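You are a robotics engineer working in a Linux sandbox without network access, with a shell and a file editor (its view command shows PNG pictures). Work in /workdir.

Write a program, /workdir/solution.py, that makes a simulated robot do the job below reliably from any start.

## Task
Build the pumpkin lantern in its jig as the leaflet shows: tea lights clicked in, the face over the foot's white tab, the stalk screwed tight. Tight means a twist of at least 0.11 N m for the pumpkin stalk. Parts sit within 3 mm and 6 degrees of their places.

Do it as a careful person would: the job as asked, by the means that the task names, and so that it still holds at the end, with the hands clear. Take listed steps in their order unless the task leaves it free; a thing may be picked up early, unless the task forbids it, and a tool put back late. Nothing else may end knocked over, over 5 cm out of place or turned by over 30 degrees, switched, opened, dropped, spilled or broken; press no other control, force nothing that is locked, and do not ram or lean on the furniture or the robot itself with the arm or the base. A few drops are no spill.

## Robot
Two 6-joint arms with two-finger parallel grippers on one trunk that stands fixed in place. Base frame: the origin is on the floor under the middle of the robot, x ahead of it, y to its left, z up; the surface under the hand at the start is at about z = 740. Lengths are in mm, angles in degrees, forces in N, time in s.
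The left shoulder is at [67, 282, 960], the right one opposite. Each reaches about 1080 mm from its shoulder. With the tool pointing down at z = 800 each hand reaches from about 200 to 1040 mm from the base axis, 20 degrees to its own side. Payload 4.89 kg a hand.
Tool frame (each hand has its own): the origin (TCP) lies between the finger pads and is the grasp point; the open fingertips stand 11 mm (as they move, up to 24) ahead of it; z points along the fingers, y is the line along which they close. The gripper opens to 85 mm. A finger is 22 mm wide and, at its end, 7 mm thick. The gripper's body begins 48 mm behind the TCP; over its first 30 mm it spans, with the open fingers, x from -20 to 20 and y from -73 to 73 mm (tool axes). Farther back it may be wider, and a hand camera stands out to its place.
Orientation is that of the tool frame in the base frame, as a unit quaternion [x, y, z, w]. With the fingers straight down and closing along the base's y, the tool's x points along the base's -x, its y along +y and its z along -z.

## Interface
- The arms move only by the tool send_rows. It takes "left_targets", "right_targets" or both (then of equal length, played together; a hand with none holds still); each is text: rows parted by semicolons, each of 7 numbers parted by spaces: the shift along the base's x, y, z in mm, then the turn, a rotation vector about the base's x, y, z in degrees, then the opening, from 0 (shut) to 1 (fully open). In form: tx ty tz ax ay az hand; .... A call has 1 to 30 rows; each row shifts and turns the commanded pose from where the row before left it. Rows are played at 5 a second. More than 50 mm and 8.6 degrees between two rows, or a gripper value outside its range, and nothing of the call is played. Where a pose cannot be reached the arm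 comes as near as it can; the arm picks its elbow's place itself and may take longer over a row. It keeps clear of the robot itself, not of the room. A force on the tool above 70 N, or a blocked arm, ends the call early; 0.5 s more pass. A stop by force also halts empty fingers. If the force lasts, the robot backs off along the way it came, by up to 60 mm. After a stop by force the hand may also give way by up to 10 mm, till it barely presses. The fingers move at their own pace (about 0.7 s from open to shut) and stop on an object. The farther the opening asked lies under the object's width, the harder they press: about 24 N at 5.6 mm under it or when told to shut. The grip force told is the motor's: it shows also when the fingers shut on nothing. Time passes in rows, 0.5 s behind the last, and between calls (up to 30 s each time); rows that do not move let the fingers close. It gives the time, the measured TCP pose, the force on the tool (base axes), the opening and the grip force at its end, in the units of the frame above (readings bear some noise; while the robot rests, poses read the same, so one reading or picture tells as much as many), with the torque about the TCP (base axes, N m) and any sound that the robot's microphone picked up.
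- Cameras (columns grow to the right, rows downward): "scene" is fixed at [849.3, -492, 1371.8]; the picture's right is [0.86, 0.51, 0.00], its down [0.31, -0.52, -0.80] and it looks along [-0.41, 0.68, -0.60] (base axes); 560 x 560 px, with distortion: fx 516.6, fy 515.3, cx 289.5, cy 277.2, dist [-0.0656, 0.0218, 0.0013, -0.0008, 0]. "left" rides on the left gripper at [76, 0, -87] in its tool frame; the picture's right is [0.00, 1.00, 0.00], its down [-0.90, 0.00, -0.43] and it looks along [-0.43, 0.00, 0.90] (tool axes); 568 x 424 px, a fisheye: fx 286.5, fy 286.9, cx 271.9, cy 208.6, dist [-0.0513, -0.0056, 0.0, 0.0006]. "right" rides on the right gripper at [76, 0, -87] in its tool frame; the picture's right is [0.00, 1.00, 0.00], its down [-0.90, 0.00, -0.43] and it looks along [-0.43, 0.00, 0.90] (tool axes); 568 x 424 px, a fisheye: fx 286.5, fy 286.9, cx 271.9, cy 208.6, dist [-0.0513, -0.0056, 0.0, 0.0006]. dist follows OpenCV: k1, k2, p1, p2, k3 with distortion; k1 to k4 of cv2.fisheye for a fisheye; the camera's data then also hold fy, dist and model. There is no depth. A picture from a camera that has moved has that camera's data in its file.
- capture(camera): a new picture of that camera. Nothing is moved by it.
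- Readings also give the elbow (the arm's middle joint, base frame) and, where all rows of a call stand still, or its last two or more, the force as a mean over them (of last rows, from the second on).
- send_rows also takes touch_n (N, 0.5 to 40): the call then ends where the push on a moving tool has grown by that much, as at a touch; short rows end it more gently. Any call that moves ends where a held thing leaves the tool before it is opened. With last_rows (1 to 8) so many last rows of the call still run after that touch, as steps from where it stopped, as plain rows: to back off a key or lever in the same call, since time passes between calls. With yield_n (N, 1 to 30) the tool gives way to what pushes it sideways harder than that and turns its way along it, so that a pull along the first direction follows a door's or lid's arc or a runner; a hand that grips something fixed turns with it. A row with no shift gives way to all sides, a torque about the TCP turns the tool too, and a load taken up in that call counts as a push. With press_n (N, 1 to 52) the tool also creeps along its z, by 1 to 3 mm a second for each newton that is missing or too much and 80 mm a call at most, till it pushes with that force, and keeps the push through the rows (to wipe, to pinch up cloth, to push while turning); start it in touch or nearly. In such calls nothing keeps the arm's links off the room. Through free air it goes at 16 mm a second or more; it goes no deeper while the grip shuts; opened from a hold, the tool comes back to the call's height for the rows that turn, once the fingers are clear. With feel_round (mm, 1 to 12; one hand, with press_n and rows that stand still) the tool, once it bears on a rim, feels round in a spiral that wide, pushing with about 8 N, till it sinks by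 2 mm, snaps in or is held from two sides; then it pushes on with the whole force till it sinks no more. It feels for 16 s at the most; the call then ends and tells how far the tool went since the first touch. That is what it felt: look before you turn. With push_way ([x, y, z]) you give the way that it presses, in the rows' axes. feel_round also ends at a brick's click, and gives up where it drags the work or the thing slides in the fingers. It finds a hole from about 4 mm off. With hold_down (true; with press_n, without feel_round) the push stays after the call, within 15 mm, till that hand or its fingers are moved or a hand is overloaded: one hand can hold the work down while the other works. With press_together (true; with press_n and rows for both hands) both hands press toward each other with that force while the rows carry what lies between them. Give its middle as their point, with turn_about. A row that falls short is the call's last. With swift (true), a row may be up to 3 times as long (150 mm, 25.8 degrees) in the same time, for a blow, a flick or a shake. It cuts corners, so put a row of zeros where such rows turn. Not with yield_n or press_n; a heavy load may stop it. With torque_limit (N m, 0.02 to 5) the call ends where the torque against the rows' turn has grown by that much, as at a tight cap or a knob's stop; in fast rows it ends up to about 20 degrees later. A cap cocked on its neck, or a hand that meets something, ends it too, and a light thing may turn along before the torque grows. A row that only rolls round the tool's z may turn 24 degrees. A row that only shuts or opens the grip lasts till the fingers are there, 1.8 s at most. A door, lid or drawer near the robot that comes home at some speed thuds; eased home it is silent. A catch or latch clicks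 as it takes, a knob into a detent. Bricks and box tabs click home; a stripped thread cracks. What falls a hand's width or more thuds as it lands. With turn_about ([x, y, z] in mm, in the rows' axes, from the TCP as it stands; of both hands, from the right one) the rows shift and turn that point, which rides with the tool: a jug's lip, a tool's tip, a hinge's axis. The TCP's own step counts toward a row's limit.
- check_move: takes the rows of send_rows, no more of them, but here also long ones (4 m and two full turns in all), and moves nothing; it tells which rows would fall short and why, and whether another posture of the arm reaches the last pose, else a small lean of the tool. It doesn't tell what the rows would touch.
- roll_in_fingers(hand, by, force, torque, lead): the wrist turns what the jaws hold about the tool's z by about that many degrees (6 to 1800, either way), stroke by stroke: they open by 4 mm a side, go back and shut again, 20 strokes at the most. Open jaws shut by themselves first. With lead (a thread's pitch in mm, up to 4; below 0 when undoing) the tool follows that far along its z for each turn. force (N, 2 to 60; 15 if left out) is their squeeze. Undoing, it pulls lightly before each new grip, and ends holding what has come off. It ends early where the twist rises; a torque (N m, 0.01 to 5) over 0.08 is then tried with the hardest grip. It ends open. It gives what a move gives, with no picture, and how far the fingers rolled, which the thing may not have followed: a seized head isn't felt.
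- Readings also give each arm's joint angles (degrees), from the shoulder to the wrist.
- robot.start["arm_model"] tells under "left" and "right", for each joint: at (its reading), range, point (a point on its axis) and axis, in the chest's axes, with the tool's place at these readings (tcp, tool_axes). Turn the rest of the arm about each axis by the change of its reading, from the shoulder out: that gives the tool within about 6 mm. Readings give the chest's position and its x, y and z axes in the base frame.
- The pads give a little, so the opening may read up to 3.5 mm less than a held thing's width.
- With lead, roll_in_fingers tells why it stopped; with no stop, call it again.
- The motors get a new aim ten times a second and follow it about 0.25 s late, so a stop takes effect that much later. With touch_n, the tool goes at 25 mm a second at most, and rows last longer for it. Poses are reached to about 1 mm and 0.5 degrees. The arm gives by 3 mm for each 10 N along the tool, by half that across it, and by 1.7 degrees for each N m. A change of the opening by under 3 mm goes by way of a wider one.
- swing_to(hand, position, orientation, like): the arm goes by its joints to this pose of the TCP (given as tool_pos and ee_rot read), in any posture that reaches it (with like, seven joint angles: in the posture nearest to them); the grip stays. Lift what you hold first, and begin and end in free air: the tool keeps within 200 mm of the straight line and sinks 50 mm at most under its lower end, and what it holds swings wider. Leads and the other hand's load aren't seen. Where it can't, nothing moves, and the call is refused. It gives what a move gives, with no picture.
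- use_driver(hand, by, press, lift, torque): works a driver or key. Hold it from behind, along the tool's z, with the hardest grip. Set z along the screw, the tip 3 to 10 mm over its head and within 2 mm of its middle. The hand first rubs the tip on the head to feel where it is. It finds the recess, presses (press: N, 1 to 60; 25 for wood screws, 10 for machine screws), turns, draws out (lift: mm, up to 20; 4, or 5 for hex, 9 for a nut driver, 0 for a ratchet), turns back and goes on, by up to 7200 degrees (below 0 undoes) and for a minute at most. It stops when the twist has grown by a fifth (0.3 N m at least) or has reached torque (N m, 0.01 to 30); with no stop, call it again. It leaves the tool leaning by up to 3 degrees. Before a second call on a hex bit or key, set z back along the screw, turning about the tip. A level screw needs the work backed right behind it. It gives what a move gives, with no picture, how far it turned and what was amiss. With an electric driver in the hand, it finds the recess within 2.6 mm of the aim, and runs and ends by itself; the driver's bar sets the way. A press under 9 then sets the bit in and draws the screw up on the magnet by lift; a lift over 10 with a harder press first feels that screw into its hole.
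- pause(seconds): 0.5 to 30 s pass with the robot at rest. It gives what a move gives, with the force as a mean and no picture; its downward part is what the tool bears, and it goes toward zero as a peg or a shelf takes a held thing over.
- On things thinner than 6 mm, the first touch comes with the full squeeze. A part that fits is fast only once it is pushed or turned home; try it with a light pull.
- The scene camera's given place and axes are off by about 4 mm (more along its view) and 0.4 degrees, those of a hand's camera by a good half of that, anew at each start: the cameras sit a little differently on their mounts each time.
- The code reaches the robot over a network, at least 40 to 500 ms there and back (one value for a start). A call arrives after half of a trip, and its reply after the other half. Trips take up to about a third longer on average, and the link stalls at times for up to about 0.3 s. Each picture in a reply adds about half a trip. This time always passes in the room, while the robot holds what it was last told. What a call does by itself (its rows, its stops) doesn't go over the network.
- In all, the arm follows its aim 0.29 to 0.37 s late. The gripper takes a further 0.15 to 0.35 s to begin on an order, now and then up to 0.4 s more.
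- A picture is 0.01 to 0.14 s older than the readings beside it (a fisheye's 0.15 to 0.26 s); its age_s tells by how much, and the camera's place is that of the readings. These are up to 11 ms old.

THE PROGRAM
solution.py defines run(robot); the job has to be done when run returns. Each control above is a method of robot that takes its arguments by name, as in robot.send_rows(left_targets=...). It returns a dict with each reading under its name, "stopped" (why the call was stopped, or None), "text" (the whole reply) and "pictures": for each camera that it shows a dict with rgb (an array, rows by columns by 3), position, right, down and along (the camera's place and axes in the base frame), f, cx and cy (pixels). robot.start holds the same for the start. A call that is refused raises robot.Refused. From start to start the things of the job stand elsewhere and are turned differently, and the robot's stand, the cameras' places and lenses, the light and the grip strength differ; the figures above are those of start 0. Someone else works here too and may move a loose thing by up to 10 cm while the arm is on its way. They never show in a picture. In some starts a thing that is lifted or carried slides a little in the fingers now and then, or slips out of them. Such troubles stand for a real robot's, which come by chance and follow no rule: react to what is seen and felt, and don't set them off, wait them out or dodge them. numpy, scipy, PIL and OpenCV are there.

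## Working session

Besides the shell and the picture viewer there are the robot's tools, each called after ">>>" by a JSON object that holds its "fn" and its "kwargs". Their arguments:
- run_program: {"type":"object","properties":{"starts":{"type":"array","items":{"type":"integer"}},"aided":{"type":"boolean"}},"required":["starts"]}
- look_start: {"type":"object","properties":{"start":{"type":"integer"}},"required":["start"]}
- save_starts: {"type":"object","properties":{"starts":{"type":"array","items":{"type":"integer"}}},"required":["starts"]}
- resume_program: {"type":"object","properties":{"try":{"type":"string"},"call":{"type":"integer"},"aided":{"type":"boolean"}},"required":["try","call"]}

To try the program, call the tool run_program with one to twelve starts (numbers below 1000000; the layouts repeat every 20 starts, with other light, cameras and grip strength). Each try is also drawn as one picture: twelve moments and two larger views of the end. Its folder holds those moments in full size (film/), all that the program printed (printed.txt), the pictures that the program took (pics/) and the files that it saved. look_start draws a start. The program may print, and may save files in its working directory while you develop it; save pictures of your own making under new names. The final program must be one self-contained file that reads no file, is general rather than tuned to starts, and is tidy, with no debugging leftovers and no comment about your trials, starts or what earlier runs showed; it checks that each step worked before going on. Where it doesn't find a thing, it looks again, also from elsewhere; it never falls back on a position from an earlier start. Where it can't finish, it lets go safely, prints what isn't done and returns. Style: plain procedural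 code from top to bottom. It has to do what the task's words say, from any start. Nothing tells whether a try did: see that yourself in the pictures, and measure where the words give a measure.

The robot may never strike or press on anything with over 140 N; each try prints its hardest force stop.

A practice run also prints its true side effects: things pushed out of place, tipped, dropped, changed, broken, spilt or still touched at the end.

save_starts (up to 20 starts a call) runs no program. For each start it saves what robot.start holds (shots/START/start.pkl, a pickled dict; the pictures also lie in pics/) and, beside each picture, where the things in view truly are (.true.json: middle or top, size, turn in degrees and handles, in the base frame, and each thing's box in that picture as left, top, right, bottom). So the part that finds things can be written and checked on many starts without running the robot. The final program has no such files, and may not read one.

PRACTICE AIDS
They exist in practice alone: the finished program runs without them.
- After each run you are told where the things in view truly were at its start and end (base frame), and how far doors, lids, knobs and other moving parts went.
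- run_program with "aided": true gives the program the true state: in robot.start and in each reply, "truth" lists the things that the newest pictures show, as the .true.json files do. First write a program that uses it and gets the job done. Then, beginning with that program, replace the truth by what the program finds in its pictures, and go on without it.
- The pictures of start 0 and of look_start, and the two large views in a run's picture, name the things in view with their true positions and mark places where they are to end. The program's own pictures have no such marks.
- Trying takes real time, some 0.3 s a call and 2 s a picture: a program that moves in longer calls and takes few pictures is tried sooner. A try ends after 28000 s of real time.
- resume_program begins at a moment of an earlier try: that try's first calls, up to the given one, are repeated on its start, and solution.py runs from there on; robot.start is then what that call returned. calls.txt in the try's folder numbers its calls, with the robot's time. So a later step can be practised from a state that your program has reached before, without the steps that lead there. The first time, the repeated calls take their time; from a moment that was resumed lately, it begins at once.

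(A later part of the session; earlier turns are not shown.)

```bash
cd /workdir && sed -n 420,880p solution.py
```

```text
    A sighting is a view, a function from the eye's place to an outline, and a function from the
    numbers to the outline's pose in the camera's axes. Gives the numbers and the share of the
    points in view that lie on an edge.
    """
    start = np.array(start, float)
    numbers, prior = start.copy(), np.diag(0.3 / np.array(spread, float)) ** 2
    for reach in reaches:
        offsets, slopes = [], []
        for view, outline_from, to_camera in sightings:
            pose = to_camera(numbers)
            outline = outline_from(inverse(pose)[:3, 3])
            pixels, normals, found, in_view = find_edges(view, pose, outline, reach)
            nudged = [lens(view, carried(to_camera(numbers + nudge), outline[:, :3])) for nudge in 0.01 * np.eye(len(start))]
            offsets.append(found[in_view])
            slopes.append(np.transpose([((other - pixels) * normals).sum(1) / 0.01 for other in nudged])[in_view])
        offsets, slopes = np.concatenate(offsets), np.vstack(slopes)
        change = np.zeros(len(start))
        for scale in np.geomspace(reach, 0.2 * reach, 6):
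            weighted = slopes.T / (1 + ((offsets - slopes @ change) / scale) ** 2) ** 2
            change = np.linalg.solve(weighted @ slopes + prior, weighted @ offsets + prior @ (start - numbers))
        numbers += change
    return numbers, np.sum(abs(offsets - slopes @ change) < 0.9) / max(len(offsets), 25)


def sighting(view, outline_from, pose_from):
    """A sighting of a thing whose pose in the base frame follows from the numbers."""
    to_camera = inverse(view["pose"])
    return view, outline_from, lambda numbers: to_camera @ pose_from(numbers)


# ---------------------------------------------------------------- the jig and the foot

SOCKET_X = 25.1
POST_TOP = 136.0


def board_outline(eye):
    sides = []
    for yaw, (x, y) in zip((0, 90, 180, 270), ((75, 80), (80, 75)) * 2):
        if eye @ heading(yaw) < x - 5:
            sides.append(turned_outline(line((x, 5 - y, 6.5), (x, y - 5, 6.5), BLUE, 4), yaw))
    return np.vstack(sides)


def label_outline(eye):
    corners = np.array([(10.2, -74.2, 18.6), (10.2, -63.8, 18.6), (-10.2, -63.8, 18.6), (-10.2, -74.2, 18.6)])
    return np.vstack([line(0.85 * a + 0.15 * b, 0.15 * a + 0.85 * b, -WHITE, 1.2)
                      for a, b in zip(corners, np.roll(corners, -1, 0))])


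def foot_outline(eye):
    edges = [label_outline(eye), flanks(3.3, 70, 120, WHITE, eye)]
    for yaw in (0, 90, 180, 270):
        if eye @ heading(yaw) < 50:
            edges += [turned_outline(line((52.8, y, 13.8), (52.8, y + 22, 13.8), RED), yaw) for y in (-42, 20)]
    return np.vstack(edges)


def covered_foot_outline(eye):
    return np.vstack([label_outline(eye), flanks(3.8, 126, 135, RED, eye),
                      arc(3.4, POST_TOP, RED, bearing(eye) + 180, 60, spacing=0.7)])


def pads_outline(eye):
    """The edges of the fully open finger pads, in the tool frame."""
    half, tip = 42.5, 9.1
    pad = np.vstack([line((11.7, half + 1, tip), (11.7, half + 6, tip), ANY), line((9.7, half, tip), (-8.3, half, tip), ANY, 3),
                     line((-10.3, half, tip - 4), (-10.3, half, tip - 30), ANY, 4)])
    return np.vstack([pad, pad * [1, -1, 1, 1, -1, 1, 1, 1, 1]])


def jig_pattern(yaw, pitch):
    """The jig from above, in the logarithms of its colours over the cloth's."""
    steps = np.arange(-96, 96.1, pitch)
    x, y, _ = np.moveaxis(grid(steps, steps) @ turn(z=yaw), -1, 0)
    pattern = np.zeros(x.shape + (3,), np.float32)
    pattern[(abs(x) < 77) & (abs(y) < 77)] = -0.2, -0.45, -0.6
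    pattern[(abs(x) < 53) & (abs(y) < 53)] = -1.2, -1.15, -1.0
    return cv2.GaussianBlur(pattern, (0, 0), 2.5 / pitch)


def match_jig(view, middle, half, pitch):
    """The best match of the jig's pattern in a square of the table: its score and its pose but for quarter turns."""
    steps = np.arange(-half, half + 0.1, pitch)
    pixels = project(view, grid(middle[0] + steps, middle[1] + steps, TABLE + 12))
    plan = np.log(sample(cv2.GaussianBlur(view["rgb"], (0, 0), 0.7), pixels) + 15)
    valid = sample(view["valid"], pixels).astype(np.float32)
    best = 0.0, None
    for yaw in np.arange(0, 90, 1.5 * pitch):
        pattern = jig_pattern(yaw, pitch)
        scores = cv2.matchTemplate(plan, pattern, cv2.TM_CCOEFF_NORMED)
        scores *= cv2.matchTemplate(valid, np.ones(pattern.shape[:2], np.float32), cv2.TM_CCORR) > 0.8 * pattern[..., 0].size
        _, score, _, (column, row) = cv2.minMaxLoc(scores)
        if score > best[0]:
            best = score, flat_pose(middle[0] + steps[column] + 96, middle[1] + steps[row] + 96, yaw)
    return best


def tab_contrast(view, jig):
    """How much lighter the place of the white label is than the black tab on both sides of it."""
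    blue = sample(view["rgb"], project(view, carried(jig, grid(np.arange(-20, 20.1), np.arange(-71, -65.0), 18.4))))[..., 2]
    across = np.log(blue.mean(0) + 15)
    return across[16:25].mean() - max(across[:12].min(), across[-12:].min())


def with_tab(view, guess):
    """The jig's pose if the view clearly shows it near the guess, white tab and all; else None."""
    score, jig = match_jig(view, guess[:2, 3], 160, 2)
    if score < 0.75:
        return None
    jig = max((jig @ flat_pose(0, 0, yaw, 0) for yaw in (0, 90, 180, 270)), key=lambda pose: tab_contrast(view, pose))
    return jig if tab_contrast(view, jig) > 0.4 else None


def facing(position):
    """The yaw at which the camera is on the robot's side of the hand."""
    return bearing(position - shoulder())


def look_beside(jig):
    position = jig[:3, 3] + turn(z=facing(jig[:3, 3])) @ (-50, -120, SURVEY_Z - TABLE)
    return look_from(position, facing(position))


def find_jig():
    """Finds the jig roughly: in the first pictures, from closer by, or else by a scan of the table."""
    views = [make_view(picture) for picture in state["robot"].start["pictures"].values()]
    scan = [np.array([x, y, SURVEY_Z + 30]) for x, y in ((550, -100), (450, -350), (750, -200), (350, -150))]
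    for viewpoint in [None] + scan:
        if viewpoint is not None:
            views = [look_from(viewpoint, facing(viewpoint))]
        matches = [(*match_jig(view, (650, 0), 600, 4), view) for view in views]
        for score, guess, view in sorted(matches, key=lambda match: -match[0]):
            if score > 0.65 and apart(guess, make_pose(shoulder())) < 950:
                jig = with_tab(view, guess)
                if jig is None:
                    jig = with_tab(look_beside(guess), guess)
                if jig is not None:
                    return jig
    raise RuntimeError("the jig was not found")


def survey(jig):
    """Pictures of the table on both sides of the jig and in front of it, with the hand turned about."""
    views = [look_beside(jig)]
    for x, y, change in ((-150, -110, 0), (-40, -130, 70), (110, -170, -20), (270, -110, 0), (200, 30, -60), (60, 0, -130)):
        position = carried(jig, (x, y, SURVEY_Z - TABLE))
        views.append(look_from(position, yaw_of(jig) + 90 + change))
    return views


def mount_pose(numbers):
    return make_pose(numbers[:3], turn(*numbers[3:6]))


def calibrate(rough, views):
    """Fits the hand camera's mount together with the poses of the jig and of the foot in it."""
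    def board_pose(numbers):
        return flat_pose(*numbers[6:9])

    def foot_pose(numbers):
        return board_pose(numbers) @ flat_pose(*numbers[9:12], z=0)

    def seen(view, outline_from, pose_from):
        return view, outline_from, lambda numbers: inverse(view["mounted"] @ mount_pose(numbers)) @ pose_from(numbers)

    jig = next((pose for pose in (with_tab(view, rough) for view in views) if pose is not None), rough)
    start = [0] * 6 + [*jig[:2, 3], yaw_of(jig), 0, 0, 0]
    sightings = [seen(view, *pair) for view in views for pair in ((board_outline, board_pose), (foot_outline, foot_pose))]
    sightings += [seen(dict(view, valid=np.ones_like(view["valid"])), pads_outline, lambda _, pose=view["tool"]: pose) for view in views]
    numbers, share = fit_outlines(sightings, start, [3] * 3 + [0.5] * 3 + [5, 5, 3, 0.5, 0.5, 0.5], (10, 8, 6, 4, 3, 2, 2))
    if share < 0.6:
        raise RuntimeError("the jig could not be measured")
    state["mount"] = mount_pose(numbers)
    for view in views:
        view["pose"] = view["mounted"] @ state["mount"]
    return foot_pose(numbers)


# ---------------------------------------------------------------- the parts

def cylinder_outline(radius, low, high, colour, eye):
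    spread = np.degrees(np.arccos(min(1.0, radius / np.hypot(*eye[:2]))))
    edges = [arc(radius, high, colour, bearing(eye) + 180, 180 - spread), flanks(radius, low + 1, high - 1, colour, eye)]
    return np.vstack(edges + [arc(radius, low, colour, bearing(eye), spread)] * int(spread > 10))


def flame_outline(eye, radius=4.3, stretch=np.array([1, 1, 1.6]), middle=26.5 * UP):
    """The flame is an upright egg: a ball's outline, stretched."""
    sight = (eye - middle) / stretch
    ball = make_pose(rotation=turn(z=bearing(sight)) @ turn(y=np.degrees(np.arccos(sight[2] / np.linalg.norm(sight)))))
    ring = arc(radius, 0, BLUE, 0, 110, spacing=0.8)
    return np.hstack([carried(ball, ring[:, :3]) * stretch + middle, carried(ball, ring[:, 3:6]) * stretch, ring[:, 6:]])


def tea_light_outline(eye):
    return np.vstack([cylinder_outline(18, 0, 20, ANY, eye), arc(18, 20, ANY, bearing(eye), 60, spacing=3), flame_outline(eye)])


def shell_outline(eye):
    return arc(26, 93, ANY)


def lid_outline(eye):
    return np.vstack([cylinder_outline(29, 5, 15, ANY, eye), arc(4.5, 15, ANY, spacing=1)])


def leaves_outline(z):
    side = np.array([(12.5, 5.7, z), (15, 6.8, z), (18, 6.8, z), (20, 5.8, z), (27.6, 0, z)])
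    corners = np.vstack([side * [1, -1, 1], side[-2::-1]])
    leaf = np.vstack([line(a, b, RED) for a, b in zip(corners, corners[1:])])
    return np.vstack([turned_outline(leaf, yaw) for yaw in range(0, 360, 72)])


def collar_outline(eye):
    return np.vstack([leaves_outline(1.5), arc(4.6, 9, ANY, spacing=1.5)])


def stalk_outline(eye):
    return cylinder_outline(12.5, 0, 32, WHITE, eye)


def upturned_lid_outline(eye):
    return np.vstack([cylinder_outline(29, 0, 10, ANY, eye), arc(4.5, 15, ANY, spacing=1)])


def upturned_collar_outline(eye):
    leaves = leaves_outline(9)
    near_side = (np.cross(leaves[:, 3:6], UP) * (eye - leaves[:, :3])).sum(1) > 0
    leaves[near_side, 2] = 7
    return np.vstack([leaves, arc(4.6, 7.5, ANY, spacing=1.5)])


# width: across the place where it is gripped. grip: the fingertips' height above its underside.
# ledge: the height of what lies under the fingertips. lean: the hand's lean while it is put in.
# slack: a touch within this height of its seat is the seat, since any rim is higher.
# chamfer: a touch within this height of its seat is on a slope, down which a push slides it.
# leaves: their height, if it has any.
# marks: (colour, height, inner radius, outer radius, whether the colour is there or absent).
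PARTS = {
    "tea light": dict(radius=18, width=36, grip=7.3, ledge=0, lean=12, slack=3.7, chamfer=5.7, outline=tea_light_outline,
                      marks=[("flame", 27, 0, 3, True), ("white", 20, 9, 16, True), ("flame", 20, 9, 30, False)]),
    "shell": dict(radius=68, width=57.5, grip=82, ledge=80, lean=0, slack=5, chamfer=0, outline=shell_outline,
                  marks=[("orange", 55, 32, 58, True), ("orange", 40, 72, 84, False)]),
    "lid": dict(radius=29, width=57, grip=6.5, ledge=0, lean=0, slack=3, chamfer=0, outline=lid_outline,
                marks=[("orange", 15, 8, 27, True), ("orange", 12, 32, 42, False)]),
    "collar": dict(radius=28, width=22, grip=4, ledge=2, lean=0, slack=3.5, chamfer=0, outline=collar_outline,
                   leaves=2, marks=[("green", 3, 7, 16, True), ("green", 2, 28, 38, False)]),
    "stalk": dict(radius=13, width=25, grip=12, ledge=0, lean=0, slack=1.2, chamfer=3.3, outline=stalk_outline,
                  marks=[("brown", 16, 0, 11, True), ("brown", 16, 17, 28, False)]),
}

# A flat part that has slipped may lie upside down. It is taken up with the hand leaning one way and
# stood on its edge with the hand leaning the other way, from where it falls upright.
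# grips: where and at which yaws the hand can take it, in its frame; the collar goes by two leaf tips.
# release: the TCP's height when it stands on its edge.
PARTS |= {
    "upturned lid": dict(radius=29, width=57, grip=2, ledge=0, lean=-44, release=27, outline=upturned_lid_outline,
                         grips=[flat_pose(0, 0, yaw, 0) for yaw in range(0, 360, 10)], marks=PARTS["lid"]["marks"]),
    "upturned collar": dict(radius=28, width=52, grip=2, ledge=0, lean=-44, release=32, outline=upturned_collar_outline,
                            grips=[flat_pose(*8.5 * heading(yaw)[:2], yaw + 180, 0) for yaw in range(0, 360, 72)],
                            leaves=8, marks=PARTS["collar"]["marks"]),
}
TIPPING_LEAN = 62.0


def ramp(values, zero, one):
    return np.clip((values - zero) / (one - zero), 0, 1)


def colour_maps(view):
    """For each colour of interest, how much each pixel looks like it, judged against the cloth."""
    if "maps" not in view:
        pixels = view["rgb"][view["valid"] > 0][::7]
        cloth = np.median(pixels[pixels[:, 1] > 0.7 * np.percentile(pixels[:, 1], 90)], axis=0)
        red, green, blue = np.moveaxis(cv2.GaussianBlur(view["rgb"], (0, 0), 0.7) / cloth + 0.01, -1, 0)
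        warm, yellow = (red - green) / (red + green), (green - blue) / (green + blue)
        view["maps"] = {
            "orange": ramp(warm, 0.13, 0.2) * ramp(red, 0.4, 0.6),
            "green": ramp(warm, -0.04, -0.1),
            "brown": ramp(warm, 0.02, 0.06) * ramp(warm, 0.3, 0.24) * ramp(green, 0.72, 0.58),
            "flame": ramp(yellow, 0.04, 0.12) * ramp(warm, 0, 0.03) * ramp(warm, 0.2, 0.15) * ramp(green, 0.3, 0.45),
            "white": ramp(yellow, 0, -0.025) * ramp(green, 0.4, 0.6),
            "cloth": ramp(abs(warm), 0.05, 0.035) * ramp(yellow, -0.035, -0.02) * ramp(yellow, 0.08, 0.06) * ramp(green, 0.4, 0.5),
        }
        view["maps"]["cloth"] = cv2.morphologyEx(view["maps"]["cloth"], cv2.MORPH_CLOSE, np.ones((7, 7)))
    return view["maps"]


def colour_at(views, colour, points):
    """How much each view shows the colour at a two-dimensional array of points; NaN where it doesn't see them."""
    layers = []
    for view in views:
        pixels = project(view, points)
        layers.append(np.where(sample(view["valid"], pixels), sample(colour_maps(view)[colour], pixels), np.nan))
    return np.array(layers)


def candidates(name, views, middle, half, pitch=2.0):
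    """The places in a square of the table whose colours match the part best."""
    steps = np.arange(-half - 90, half + 90.1, pitch)
    score = 1.0
    for colour, z, inner, outer, present in PARTS[name]["marks"]:
        layers = colour_at(views, colour, grid(middle[0] + steps, middle[1] + steps, TABLE + z))
        if present:
            agreed = np.nansum(layers, 0) / np.maximum(np.isfinite(layers).sum(0), 1)
        else:
            agreed = 1 - np.nan_to_num(np.fmin.reduce(layers), nan=0.5)
        distance = pitch * np.hypot(*(np.indices([2 * int(outer / pitch) + 1] * 2) - int(outer / pitch)))
        ring = (distance >= inner) & (distance <= outer)
        score = score * cv2.filter2D(agreed, -1, ring / ring.sum())
    peaks = (score == ndimage.maximum_filter(score, int(30 / pitch))) & (score > 0.3)
    peaks &= np.maximum.outer(abs(steps), abs(steps)) <= half
    rows, columns = np.nonzero(peaks)
    order = np.argsort(-score[rows, columns])[:6]
    return [(score[rows[i], columns[i]], flat_pose(middle[0] + steps[columns[i]], middle[1] + steps[rows[i]])) for i in order]


def colour_share(name, view, pose):
    """How much the view shows the part's own colours at that pose."""
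    shares = []
    for colour, z, inner, outer, present in PARTS[name]["marks"]:
        if present:
            ring = np.array([radius * heading(np.arange(0, 360, 10.0)) + z * UP for radius in np.linspace(inner, outer, 4)])
            shares.append(np.nan_to_num(colour_at([view], colour, carried(pose, ring))).mean())
    return np.mean(shares)


def leaf_yaw(views, pose, height):
    angles = np.arange(0, 360, 3.0)
    ring = np.array([radius * heading(angles) + height * UP for radius in (18, 20, 22, 24)])
    green = np.nan_to_num(colour_at(views, "green", carried(pose, ring)), nan=0.3).mean((0, 1))
    return yaw_of(pose) + bearing(green @ heading(5 * angles)) / 5


def fit_pose(name, views, guess, reaches=(5, 3, 2, 2)):
    """Refines the place and yaw of a part at the guess's height; also gives how well it fits."""
    def pose_from(numbers):
        return flat_pose(*numbers, z=guess[2, 3])

    spec = PARTS[name]
    yaw, yaw_spread = (leaf_yaw(views, guess, spec["leaves"]), 4) if "leaves" in spec else (yaw_of(guess), 1e-3)
    sightings = [sighting(view, spec["outline"], pose_from) for view in views]
    numbers, share = fit_outlines(sightings, [*guess[:2, 3], yaw], (4, 4, yaw_spread), reaches)
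    return pose_from(numbers), share


def openness(views, points):
    """For each point, from 0 to 1: whether some view sees the bare cloth through it."""
    seen = np.nan_to_num(np.fmax.reduce(colour_at(views, "cloth", points)), nan=0.0)
    for light in state["places"].get("tea light", []):  # these look too much like the cloth
        seen *= np.linalg.norm(points - light[:3, 3] - 15 * UP, axis=-1) > 28
    return seen


def on_cloth(name, views, pose):
    ring = np.array([(PARTS[name]["radius"] + gap) * heading(np.arange(0, 360, 10.0)) for gap in (12, 20, 28)])
    return openness(views, ring + pose[:3, 3]).mean()


def find_parts(name, views, middle, half):
    """The poses of such parts on the table within a square, the surest first."""
    least_score = 0.8 if name == "shell" else 0.4
    least_share = {"tea light": 0.52, "shell": 0.55, "lid": 0.84, "collar": 0.84}.get(name, 0.72)
    found = []
    for score, guess in candidates(name, views, middle, half):
        pose, share = fit_pose(name, views, guess)
        if score > least_score and share > least_share and apart(pose, state["foot"]) > 80 and on_cloth(name, views, pose) > 0.25:
            found.append((score * share, pose))
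    return [pose for _, pose in sorted(found, key=lambda entry: -entry[0])]


def face_yaw(views, shell):
    """The shell's yaw, from its dark eyes, nose and mouth, and how well they match."""
    angles, heights = np.meshgrid(np.arange(-180, 180, 0.5), np.arange(36, 72.0))
    radii = 67 * np.sqrt(1 - ((heights - 36) / 49.5) ** 2)
    points = radii[..., None] * heading(angles) + heights[..., None] * UP
    normals = points * [1, 1, 0] / 67 ** 2 + (heights[..., None] - 36) * UP / 49.5 ** 2
    points = points + shell[:3, 3]
    dark, weight = np.zeros(angles.shape), np.zeros(angles.shape)
    for view in views:
        sight = view["pose"][:3, 3] - points
        frontal = (sight * normals).sum(-1) / np.linalg.norm(sight, axis=-1) / np.linalg.norm(normals, axis=-1)
        pixels = project(view, points)
        trust = ramp(frontal, 0.15, 0.8) ** 2 * sample(view["valid"], pixels)
        if trust.sum() > 100:
            red = sample(view["rgb"], pixels)[..., 0]
            dark += trust * ramp(red / np.median(red[trust > 0]), 0.85, 0.4)
            weight += trust
    seen = (weight > 0.01).astype(float)
    dark /= np.maximum(weight, 1e-6)
    eyes = (heights >= 50) & (abs(abs(angles) - 18) < 9 * (65.5 - heights) / 15.5)
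    nose = (heights >= 38) & (abs(angles) < 4 * (47 - heights) / 9)
    pattern = ndimage.gaussian_filter((eyes | nose).astype(float), (1, 2))

    def round_sum(image, mask):
        return np.fft.irfft((np.fft.rfft(image) * np.conj(np.fft.rfft(np.fft.ifftshift(mask, 1)))).sum(0))

    overlap = round_sum(dark * seen, pattern)
    energy = round_sum(seen * dark ** 2, abs(angles) < 60) * np.maximum(round_sum(seen, pattern ** 2), 0.8 * (pattern ** 2).sum())
    match = overlap / np.sqrt(energy + 100)
    return angles[0, np.argmax(match)] + 90, match.max()


# ---------------------------------------------------------------- finding a part and taking it up

def look_at(position, side, distance, z=1000.0):
    """A picture of a place on the table, with the camera off to that side of it."""
    return look_from(np.append(position[:2], z) + distance * heading(side), side + 180)


def nearest(poses, place):
    return min(poses, key=lambda pose: apart(pose, place))


def locate(name, expected):
    """Finds an upright part, near its last known place or else anywhere. Gives its pose or None, and the views."""
    foot = state["foot"]
    if expected is not None:
        place, near_side = expected[:3, 3], facing(expected[:3, 3]) + 180
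        views = [look_at(place, near_side + side, 75) for side in (40, -40)]
        found = find_parts(name, views, place, 30)
        if found and apart(found[0], expected) < 5:
            return found[0], views
        print(f"The {name} is not where it was; looking around.")
        views += [look_at(place, near_side + side, 110, SURVEY_Z) for side in (-70, 70)]
        found = find_parts(name, views, place, 200)
        if found:
            state["survey"] = []
            return nearest(found, expected), views
    state["survey"] = views = survey(foot)
    found = find_parts(name, views, foot[:3, 3], 500)
    return found[0] if found else None, views


def with_face(shell, views):
    """The shell's pose with its true yaw; looks at its other sides if the views don't show the face."""
    views = list(views)
    yaw, match = face_yaw(views, shell)
    for side in (115, -115):
        if match < 0.75:
            views.append(look_at(shell[:3, 3], facing(shell[:3, 3]) + 180 + side, 80, SURVEY_Z))
            yaw, match = face_yaw(views, shell)
    return flat_pose(*shell[:2, 3], yaw)


def approach_width(name):
    return PARTS[name]["width"] + 17


def hand_points(width):
    """Points a little outside the open hand, in the tool frame."""
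    half, tip = width / 2, fingertip(width)
    section = [(half + 2, tip), (half + 11, tip), (half + 17, tip - 14), (half + 28, tip - 34), (78, -55), (78, -85)]
    points = [(x, side * y, z) for y, z in section for x in (-16, 0, 16) for side in (-1, 1)]
    points += [(x, y, z) for x, z in ((-60, -80), (62, -80), (82, -80), (104, -84), (104, -116)) for y in (-18, 0, 18)]
    return np.array(points, float)


def grasp_pose(name, part, yaw, lean):
    """The tool's pose for gripping an upright part, with a leaning finger's low corner clear of the ledge."""
```

```bash
cd /workdir && sed -n 880,1323p solution.py
```

```text
    """The tool's pose for gripping an upright part, with a leaning finger's low corner clear of the ledge."""
    spec = PARTS[name]
    pose = hand_pose(part[:3, 3] + spec["grip"] * UP, yaw, lean)
    room = (spec["grip"] - spec["ledge"] - 1) / max(np.sin(np.radians(abs(lean))), 1e-6)
    return make_pose(carried(pose, (np.sign(lean) * max(0, 11 - room), 0, -fingertip(spec["width"]))), pose[:3, :3])


def workable(pose, z=TRAVEL_Z):
    return reachable(pose) and reachable(above(pose, z))


def carry_height(name):
    return TRAVEL_Z + 45 * (name == "shell")


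def clearest(name, part, views, options):
    """Of grasps, each with a cost of its own, the workable one that keeps the hand farthest from other things."""
    options = [(pose, cost) for pose, cost in options if workable(pose, carry_height(name))]
    if not options:
        raise RuntimeError(f"the {name} is out of reach")
    points = np.array([carried(pose, hand_points(approach_width(name))) for pose, _ in options])
    fresh = openness(views, points)
    ever = np.maximum(fresh, openness(state["survey"] or views, points))
    beside = np.linalg.norm(points[..., :2] - part[:2, 3], axis=-1) > PARTS[name]["radius"] + 6
    low = points[..., 2] < TABLE + 45
    costs = (beside * np.where(low, 1 - fresh, 0.8 * (1 - ever) + 0.05 * (1 - fresh))).sum(1) + [cost for _, cost in options]
    return options[np.argmin(costs)]


def choose_grasp(name, part, views, seat):
    """The best grasp, and whether the part can be put in with it or must be stood nearer first."""
    options, regrasp_cost = [], 4
    for lean in (PARTS[name]["lean"], 8, -8, 16, -16, 24, -24, 32, -32):
        for change in range(-160, 161, 10):
            pose = grasp_pose(name, part, facing(part[:3, 3]) + change, lean)
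            direct = lean == PARTS[name]["lean"] and seating_pose(name, seat, inverse(pose) @ part) is not None
            options.append((pose, abs(change) / 200 + (0 if direct else regrasp_cost + abs(lean) / 8)))
    pose, cost = clearest(name, part, views, options)
    return pose, cost < regrasp_cost


def holding(name):
    return state["opening"] == 0 and abs(grip_width() - PARTS[name]["width"]) < 4


def let_go(name):
    set_opening(approach_width(name) - 5)
    rise()


def grasp(name, part, pose):
    """Grips the part with about that tool pose. Gives the part's pose in the tool frame, or None."""
    state["opening"] = approach_width(name)
    travel(pose)
    if move(shifted(pose, 50 * UP), step=5, touch_n=5):
        return None
    play([[0.0] * 6])
    seen, share = fit_pose(name, [look()], part, (8, 5, 3, 2, 2))
    if share < 0.45 or apart(seen, part) > 6:
        return None
    pose = shifted(pose, seen[:3, 3] - part[:3, 3])
    settle(shifted(pose, 36 * UP), within=1.0)
    if move(pose, step=4, touch_n=4):
        return None
    settle(pose, within=0.5)
    set_opening(0)
    if not holding(name):
        let_go(name)
        return None
    across = tool()[:3, 1] * [1, 1, 0]
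    centred = shifted(seen, across * (across @ (tool()[:3, 3] - seen[:3, 3])))
    gripped, share = fit_pose(name, [look()], centred, (4, 3, 2, 2))
    if share > 0.55 and apart(gripped, centred) < 2:
        centred = shifted(centred, (gripped - centred)[:3, 3])
    return inverse(tool()) @ centred


def fit_slide(name, view, held):
    """How far the held part is down and turned in the fingers, and how well that fits the picture."""
    seen = sighting(view, PARTS[name]["outline"], lambda numbers: view["tool"] @ held @ flat_pose(*numbers[:3], z=-numbers[3]))
    yaws = (0, -12, 12, -24, 24) if name == "collar" else (0,)
    spread = (0.05, 0.05, 5 if name == "collar" else 1e-3, 3)
    fits = [fit_outlines([seen], (0, 0, yaw, down), spread, (3, 2, 2)) for yaw in yaws for down in (0, 3, 6, 9)]
    numbers, share = max(fits, key=lambda fit: fit[1])
    return numbers[2], numbers[3], share


def check_hold(name, held):
    """The part's pose in the fingers now, or None if it has ridden up, hangs askew or can't be made out."""
    view = look()
    if name == "tea light":
        hide(view, carried(state["foot"], [5 * heading(angle) + z * UP for angle in range(0, 360, 45) for z in (22, POST_TOP)]))
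    turned, down, share = fit_slide(name, view, held)
    if share < 0.45 or down < -2:
        return None
    return held @ flat_pose(0, 0, turned * (abs(turned) > 3), -down * (abs(down) > 1.5))


def carry(name, goal):
    """Carries the held part to the tool pose. False if it has left the fingers."""
    if cross_over(goal, carry_height(name), step=30) or move(goal, step=30):
        play([[0.0] * 6] * 4)
        if holding(name):
            raise RuntimeError(f"the arm was stopped while carrying the {name}")
    return holding(name)


def free_spots(views, near, length=0, pitch=8.0):
    """Poses on the table, the best first, with bare cloth round them and for that length along their x."""
    steps = np.arange(-440, 440.1, pitch)
    points = grid(near[0, 3] + steps, near[1, 3] + steps, TABLE + 3)
    room = pitch * ndimage.distance_transform_edt(np.pad(openness(views, points) > 0.3, 1))[1:-1, 1:-1]
    reach = np.linalg.norm(points[..., :2] - shoulder()[:2], axis=-1)
    yaws = np.arange(0, 360 if length else 1, 15)
    least = np.min([[ndimage.shift(room, -along / pitch * heading(yaw)[1::-1], order=0) for yaw in yaws]
                    for along in np.linspace(0, length, 5)], 0)
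    scores = np.minimum(least, 85) - 0.05 * np.linalg.norm(points - near[:3, 3], axis=-1)
    roomy = np.argwhere((least > (55 if length else 35)) & (reach > 330) & (reach < 830))
    for index, row, column in roomy[np.argsort(-scores[tuple(roomy.T)])]:
        yield flat_pose(*points[row, column, :2], yaws[index])


def set_down(name, goal):
    """Lowers the held part onto the table, at about that tool pose, and lets go."""
    if carry(name, above(goal, carry_height(name))) and not move(shifted(goal, 8 * UP), step=5, touch_n=3):
        move(shifted(goal, -12 * UP), step=1, touch_n=3)
    if not holding(name):
        print(f"The {name} slipped out of the fingers.")
    elif tool()[2, 3] > goal[2, 3] + 20:
        raise RuntimeError(f"the {name} could not be set down")
    let_go(name)


def put_down(name, held, spot):
    """Stands the held part on the table at the spot. Gives where it is then expected."""
    goals = [spot @ flat_pose(0, 0, yaw, 0) @ inverse(held) for yaw in range(0, 360, 10)]
    goals = [goal for goal in goals if workable(goal, carry_height(name))] or goals
    set_down(name, min(goals, key=lambda pose: abs(wrist_spin(tool(), pose))))
    return spot


def tipping_pose(name, views, near):
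    """The tool's pose for standing a part on its edge: over bare cloth, and turned so that the wrist stays high."""
    for spot in free_spots(views, near, length=240):
        goal = hand_pose(spot[:3, 3] + PARTS[name]["release"] * UP, yaw_of(spot), TIPPING_LEAN)
        base, _, stretch, _ = arm_posture(goal)
        wrist_high = -65 < wrapped(yaw_of(spot) - base) < 20 and stretch > 280
        short_of_leaflet = carried(inverse(state["foot"]) @ goal, WRIST)[1] < 110
        if wrist_high and short_of_leaflet and clearance(goal) > 110 and workable(goal):
            return goal
    raise RuntimeError(f"there is no room to turn the {name} over")


def stand_up(name, views):
    """Turns over a part that lies upside down. Gives about where it then is."""
    upturned = "upturned " + name
    found = find_parts(upturned, views, state["foot"][:3, 3], 500) if upturned in PARTS else []
    if not found:
        raise RuntimeError(f"the {name} was not found standing on the table")
    print(f"The {name} lies upside down; turning it over.")
    part, spec = found[0], PARTS[upturned]
    goal = tipping_pose(upturned, views, part)
    grasps = [(grasp_pose(upturned, part @ grip, yaw_of(part @ grip), spec["lean"]), 0) for grip in spec["grips"]]
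    held = grasp(upturned, part, clearest(upturned, part, views, grasps)[0])
    if held is None:
        return part
    state["load"] = upturned, held, part
    upright = hand_pose(above(goal)[:3, 3], yaw_of(goal))
    if carry(upturned, upright):
        set_down(upturned, goal)
        travel(upright)
    return flat_pose(*goal[:2, 3])


# ---------------------------------------------------------------- putting the parts in

SEARCH = [radius * heading(360.0 * k / count) for radius, count in ((0, 1), (0.9, 6), (1.8, 9), (2.7, 12)) for k in range(count)]
STALK_ENTRY = 132.0
STALK_SEAT = 125.0
THREAD_PITCH = 1.25
TIGHT_TORQUE = 0.18


def seating_pose(name, seat, held):
    """The tool's pose that brings the held part onto its seat, or None if there is none within reach."""
    if name == "shell":
        yaws = [0]
    elif name == "collar":
        yaws = range(0, 360, 72)
    else:
        yaws = range(0, 360, 4)
    goals = [seat @ flat_pose(0, 0, yaw, 0) @ inverse(held) for yaw in yaws]
    if name == "tea light":
        outward = bearing(seat[:3, 3] - state["foot"][:3, 3])
        goals = sorted(goals, key=lambda pose: abs(wrapped(yaw_of(pose) - outward)))[:7]
    else:
        goals = sorted(goals, key=lambda pose: abs(arm_posture(pose)[1] + 155 * (name == "stalk")))
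    return next((goal for goal in goals if workable(goal, carry_height(name))), None)


def lower_into(name, goal, held):
    """Lowers the held part till it is seated. Where it meets a rim, lifts it a little and tries beside."""
    seat = goal @ held
    stuck_at, tried, offset, middle = np.inf, 0, np.zeros(3), np.zeros(3)
    for hop in range(45):
        move(shifted(goal, offset - 4 * UP), step=0.8, touch_n=2.5)
        gap = tool()[2, 3] - goal[2, 3]
        if PARTS[name]["slack"] <= gap < PARTS[name]["chamfer"]:
            move(shifted(tool(), -9 * UP), step=0.6, touch_n=7)
            gap = tool()[2, 3] - goal[2, 3]
        if not holding(name):
            return False
        if gap < PARTS[name]["slack"] or "snap" in state["heard"]:
            return True
        if hop % 4 == 1:
            held = check_hold(name, held)
            if held is None:
                return False
            slide = (seat @ inverse(held) - goal)[:3, 3]
            goal, gap = seat @ inverse(held), gap - slide[2]
            if np.linalg.norm(slide) > 1:
                stuck_at, offset = np.inf, np.zeros(3)
        if gap < stuck_at - 3:
            stuck_at, tried, middle = gap, 0, offset
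        tried += 1
        if tried == len(SEARCH):
            break
        move(shifted(tool(), 2 * UP))
        offset = middle + SEARCH[tried]
        settle(shifted(goal, offset + (gap + 2) * UP), within=0.4)
    return False


def click_in(seat):
    """Grips the tea light higher up, clear of the socket's rim, and pushes it down till it has clicked."""
    width = PARTS["tea light"]["width"]
    for force in (8, 12, 16):
        set_opening(width + 10)
        settle(at_height(tool(), seat[2, 3] + 13 + fingertip(width)), within=0.6)
        set_opening(0)
        move(shifted(tool(), -8 * UP), step=0.6, touch_n=force)
        if "snap" in state["heard"]:
            return
    raise RuntimeError("the tea light did not click in")


def start_thread():
    """Presses the stalk onto the post and turns it, gripping anew, till the thread has drawn it down."""
    start, sunk = tool(), 0.0
    for stroke in range(4):
        if stroke:
            set_opening(PARTS["stalk"]["width"] + 10)
            settle(shifted(start, -sunk * UP), within=0.4)
            set_opening(0)
        if not holding("stalk"):
            return None
        play([[0.0] * 6] * 3, press_n=5)
        before = tool()[2, 3]
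        angle = 160 - arm_posture(tool())[1]
        play([[0, 0, 0, 0, 0, -angle / 28]] * 28, press_n=5, torque_limit=TIGHT_TORQUE)
        sunk += before - tool()[2, 3]
        if sunk > 1.5:
            return sunk
    return None


def tighten(bottom):
    """Turns the stalk down its thread, from that height of its underside, till it is tight on the collar."""
    set_opening(PARTS["stalk"]["width"] + 10)
    for _ in range(6):
        axis = at_height(state["foot"], TABLE + max(bottom - 3, STALK_SEAT))
        settle(grasp_pose("stalk", axis, facing(axis[:3, 3]), 0))
        state["reading"] = state["robot"].roll_in_fingers(hand="right", by=1440, force=15, torque=TIGHT_TORQUE, lead=THREAD_PITCH)
        state["aim"] = tool()[:3, 3]
        bottom -= THREAD_PITCH * state["reading"].get("fingers rolled", 0) / 360
        if "torque" in (state["reading"]["stopped"] or "") and bottom < STALK_SEAT + 1.5:
            return
    raise RuntimeError("the stalk did not come tight")


def inspect(covered):
    """A picture from the tab's side. The foot has play in the jig, so its pose is measured anew."""
    foot = state["foot"]
    view = look_at(foot[:3, 3], yaw_of(foot) - 90, 150 if covered else 70, 960.0)
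    seen = sighting(view, covered_foot_outline if covered else foot_outline, lambda numbers: flat_pose(*numbers))
    numbers, share = fit_outlines([seen], [*foot[:2, 3], yaw_of(foot)], (1, 1, 1), (4, 3, 2, 2))
    if share > 0.6:
        state["foot"] = flat_pose(*numbers)
    return view


def seen_turn(name, seat, within=5.0):
    """Looks at the seat: by how much the part on it is turned from where it belongs, or None if it isn't there."""
    view = inspect(covered=name != "tea light")
    seat = state["foot"] @ seat
    pose, share = fit_pose(name, [view], seat)
    turned = 0.0
    if name == "shell":
        turned = wrapped(face_yaw([view], pose)[0] - yaw_of(seat))
    elif name == "collar":
        turned = wrapped(yaw_of(pose) - yaw_of(seat), 72)
    return turned if share > 0.45 and apart(pose, seat) < within and colour_share(name, view, pose) > 0.5 else None


def grip_seated(name, pose):
    state["opening"] = approach_width(name)
    travel(pose)
    if not move(shifted(pose, 5 * UP), step=4, touch_n=4) and settle(pose):
        set_opening(0)
    if not holding(name):
        let_go(name)
    return holding(name)


def straighten(name, pose, angle):
    """Grips a seated part as it was let go, and turns it about the post. Gives the tool's new pose."""
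    if grip_seated(name, pose):
        turned = make_pose(tool()[:3, 3], turn(z=angle) @ tool()[:3, :3])
        move(shifted(tool(), 1.5 * UP), shifted(turned, 1.5 * UP))
        move(shifted(turned, -4 * UP), step=0.6, touch_n=3)
        pose = tool()
        let_go(name)
    return pose


def check_seated(name, seat):
    """Lets go of a part that was put in, looks at it, and turns it true if it is askew."""
    pose = tool()
    let_go(name)
    for attempt in range(4):
        turned = seen_turn(name, seat)
        if turned is not None and abs(turned) < 2 + attempt:
            return True
        if turned is not None and attempt < 3:
            pose = straighten(name, pose, -turned)
    return False


def bring_in(name, seat, goal, held):
    """Carries the held part over its seat, looks at how it hangs, and lowers it in."""
    entry = {"tea light": 12, "shell": 34}.get(name, TABLE + POST_TOP + 8 - seat[2, 3])
    if not carry(name, at_height(goal, carry_height(name))):
        return False
    held = check_hold(name, held)
    goal = None if held is None else seating_pose(name, seat, held)
    if goal is None:
        return False
    settle(above(shifted(goal, entry * UP), carry_height(name) - 15), within=1.0)
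    if move(shifted(goal, entry * UP), step=5, touch_n=4) or not settle(shifted(goal, entry * UP)):
        return False
    return lower_into(name, goal, held)


def make_fast(name, seat):
    """Screws, clicks or presses home the part that is held on its seat."""
    if name == "stalk":
        sunk = start_thread()
        if sunk is None:
            return False
        tighten(STALK_ENTRY - sunk)
    elif name == "tea light":
        click_in(seat)
    else:
        move(shifted(tool(), -8 * UP), step=0.6, touch_n=4)
    return True


def put_in(name, seat, held):
    """Puts the held part in. False if it is still in the hand, or lost."""
    goal = seating_pose(name, state["foot"] @ seat, held)
    if goal is None:
        return False
    state["heard"] = ""
    seated = bring_in(name, state["foot"] @ seat, goal, held)
    if not seated and not holding(name):
        print(f"The {name} slipped out of the fingers.")
        seated = seen_turn(name, seat, within=8.0) is not None and grip_seated(name, goal)
    return seated and make_fast(name, state["foot"] @ seat)


def build_step(name, seat, expected):
    """Fetches a part and puts it in; the seat is its pose in the foot's frame."""
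    for _ in range(8):
        part, views = locate(name, expected)
        if part is None:
            expected = stand_up(name, views)
            continue
        if name == "shell":
            part = with_face(part, views + state["survey"])
        expected = part
        pose, direct = choose_grasp(name, part, views, state["foot"] @ seat)
        held = grasp(name, part, pose)
        if held is None:
            continue
        state["load"] = name, held, part
        if not direct:
            expected = put_down(name, held, next(free_spots(views, part), part))
        elif put_in(name, seat, held):
            if check_seated(name, at_height(seat, STALK_SEAT) if name == "stalk" else seat):
                return
            raise RuntimeError(f"the {name} does not sit right")
        elif holding(name):
            expected = put_down(name, held, part)
    raise RuntimeError(f"the {name} could not be put in")


STEPS = [("tea light", flat_pose(SOCKET_X, 0, z=16)), ("tea light", flat_pose(-SOCKET_X, 0, z=16)),
         ("shell", flat_pose(0, 0, z=14)), ("lid", flat_pose(0, 0, z=101)),
         ("collar", flat_pose(0, 0, z=116)), ("stalk", flat_pose(0, 0, z=STALK_ENTRY))]


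def set_up():
    """Finds the jig, makes room, calibrates the camera and notes the places of the parts in sight."""
    jig = find_jig()
    park_left_arm(jig)
    state["survey"] = survey(jig)
    state["foot"] = calibrate(jig, state["survey"])
    state["places"] = {name: find_parts(name, state["survey"], jig[:3, 3], 500) for name in dict(STEPS)}


def withdraw():
    """Stands what the hand still holds back on the table, and lifts the hand clear."""
    try:
        if state["load"] and holding(state["load"][0]):
            put_down(*state["load"])
        move(above(tool(), SURVEY_Z))
    except (RuntimeError, state["robot"].Refused) as trouble:
        print(f"The hand could not be cleared: {trouble}.")


def run(robot):
    state.update(robot=robot, reading=robot.start, opening=FULL_OPENING, mount=np.eye(4), heard="", load=None, places={})
    state.update(aim=tool()[:3, 3], obstacles=[(tool("left")[:3, 3], 200)])
    done = 0
    try:
        set_up()
        for name, seat in STEPS:
            places = state["places"][name]
            build_step(name, seat, places.pop(0) if places else None)
            done += 1
        print("The lantern is built.")
    except (RuntimeError, robot.Refused) as trouble:
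        print(f"Stopped: {trouble}. Not done: {', '.join(name for name, _ in STEPS[done:])}.")
    withdraw()
```

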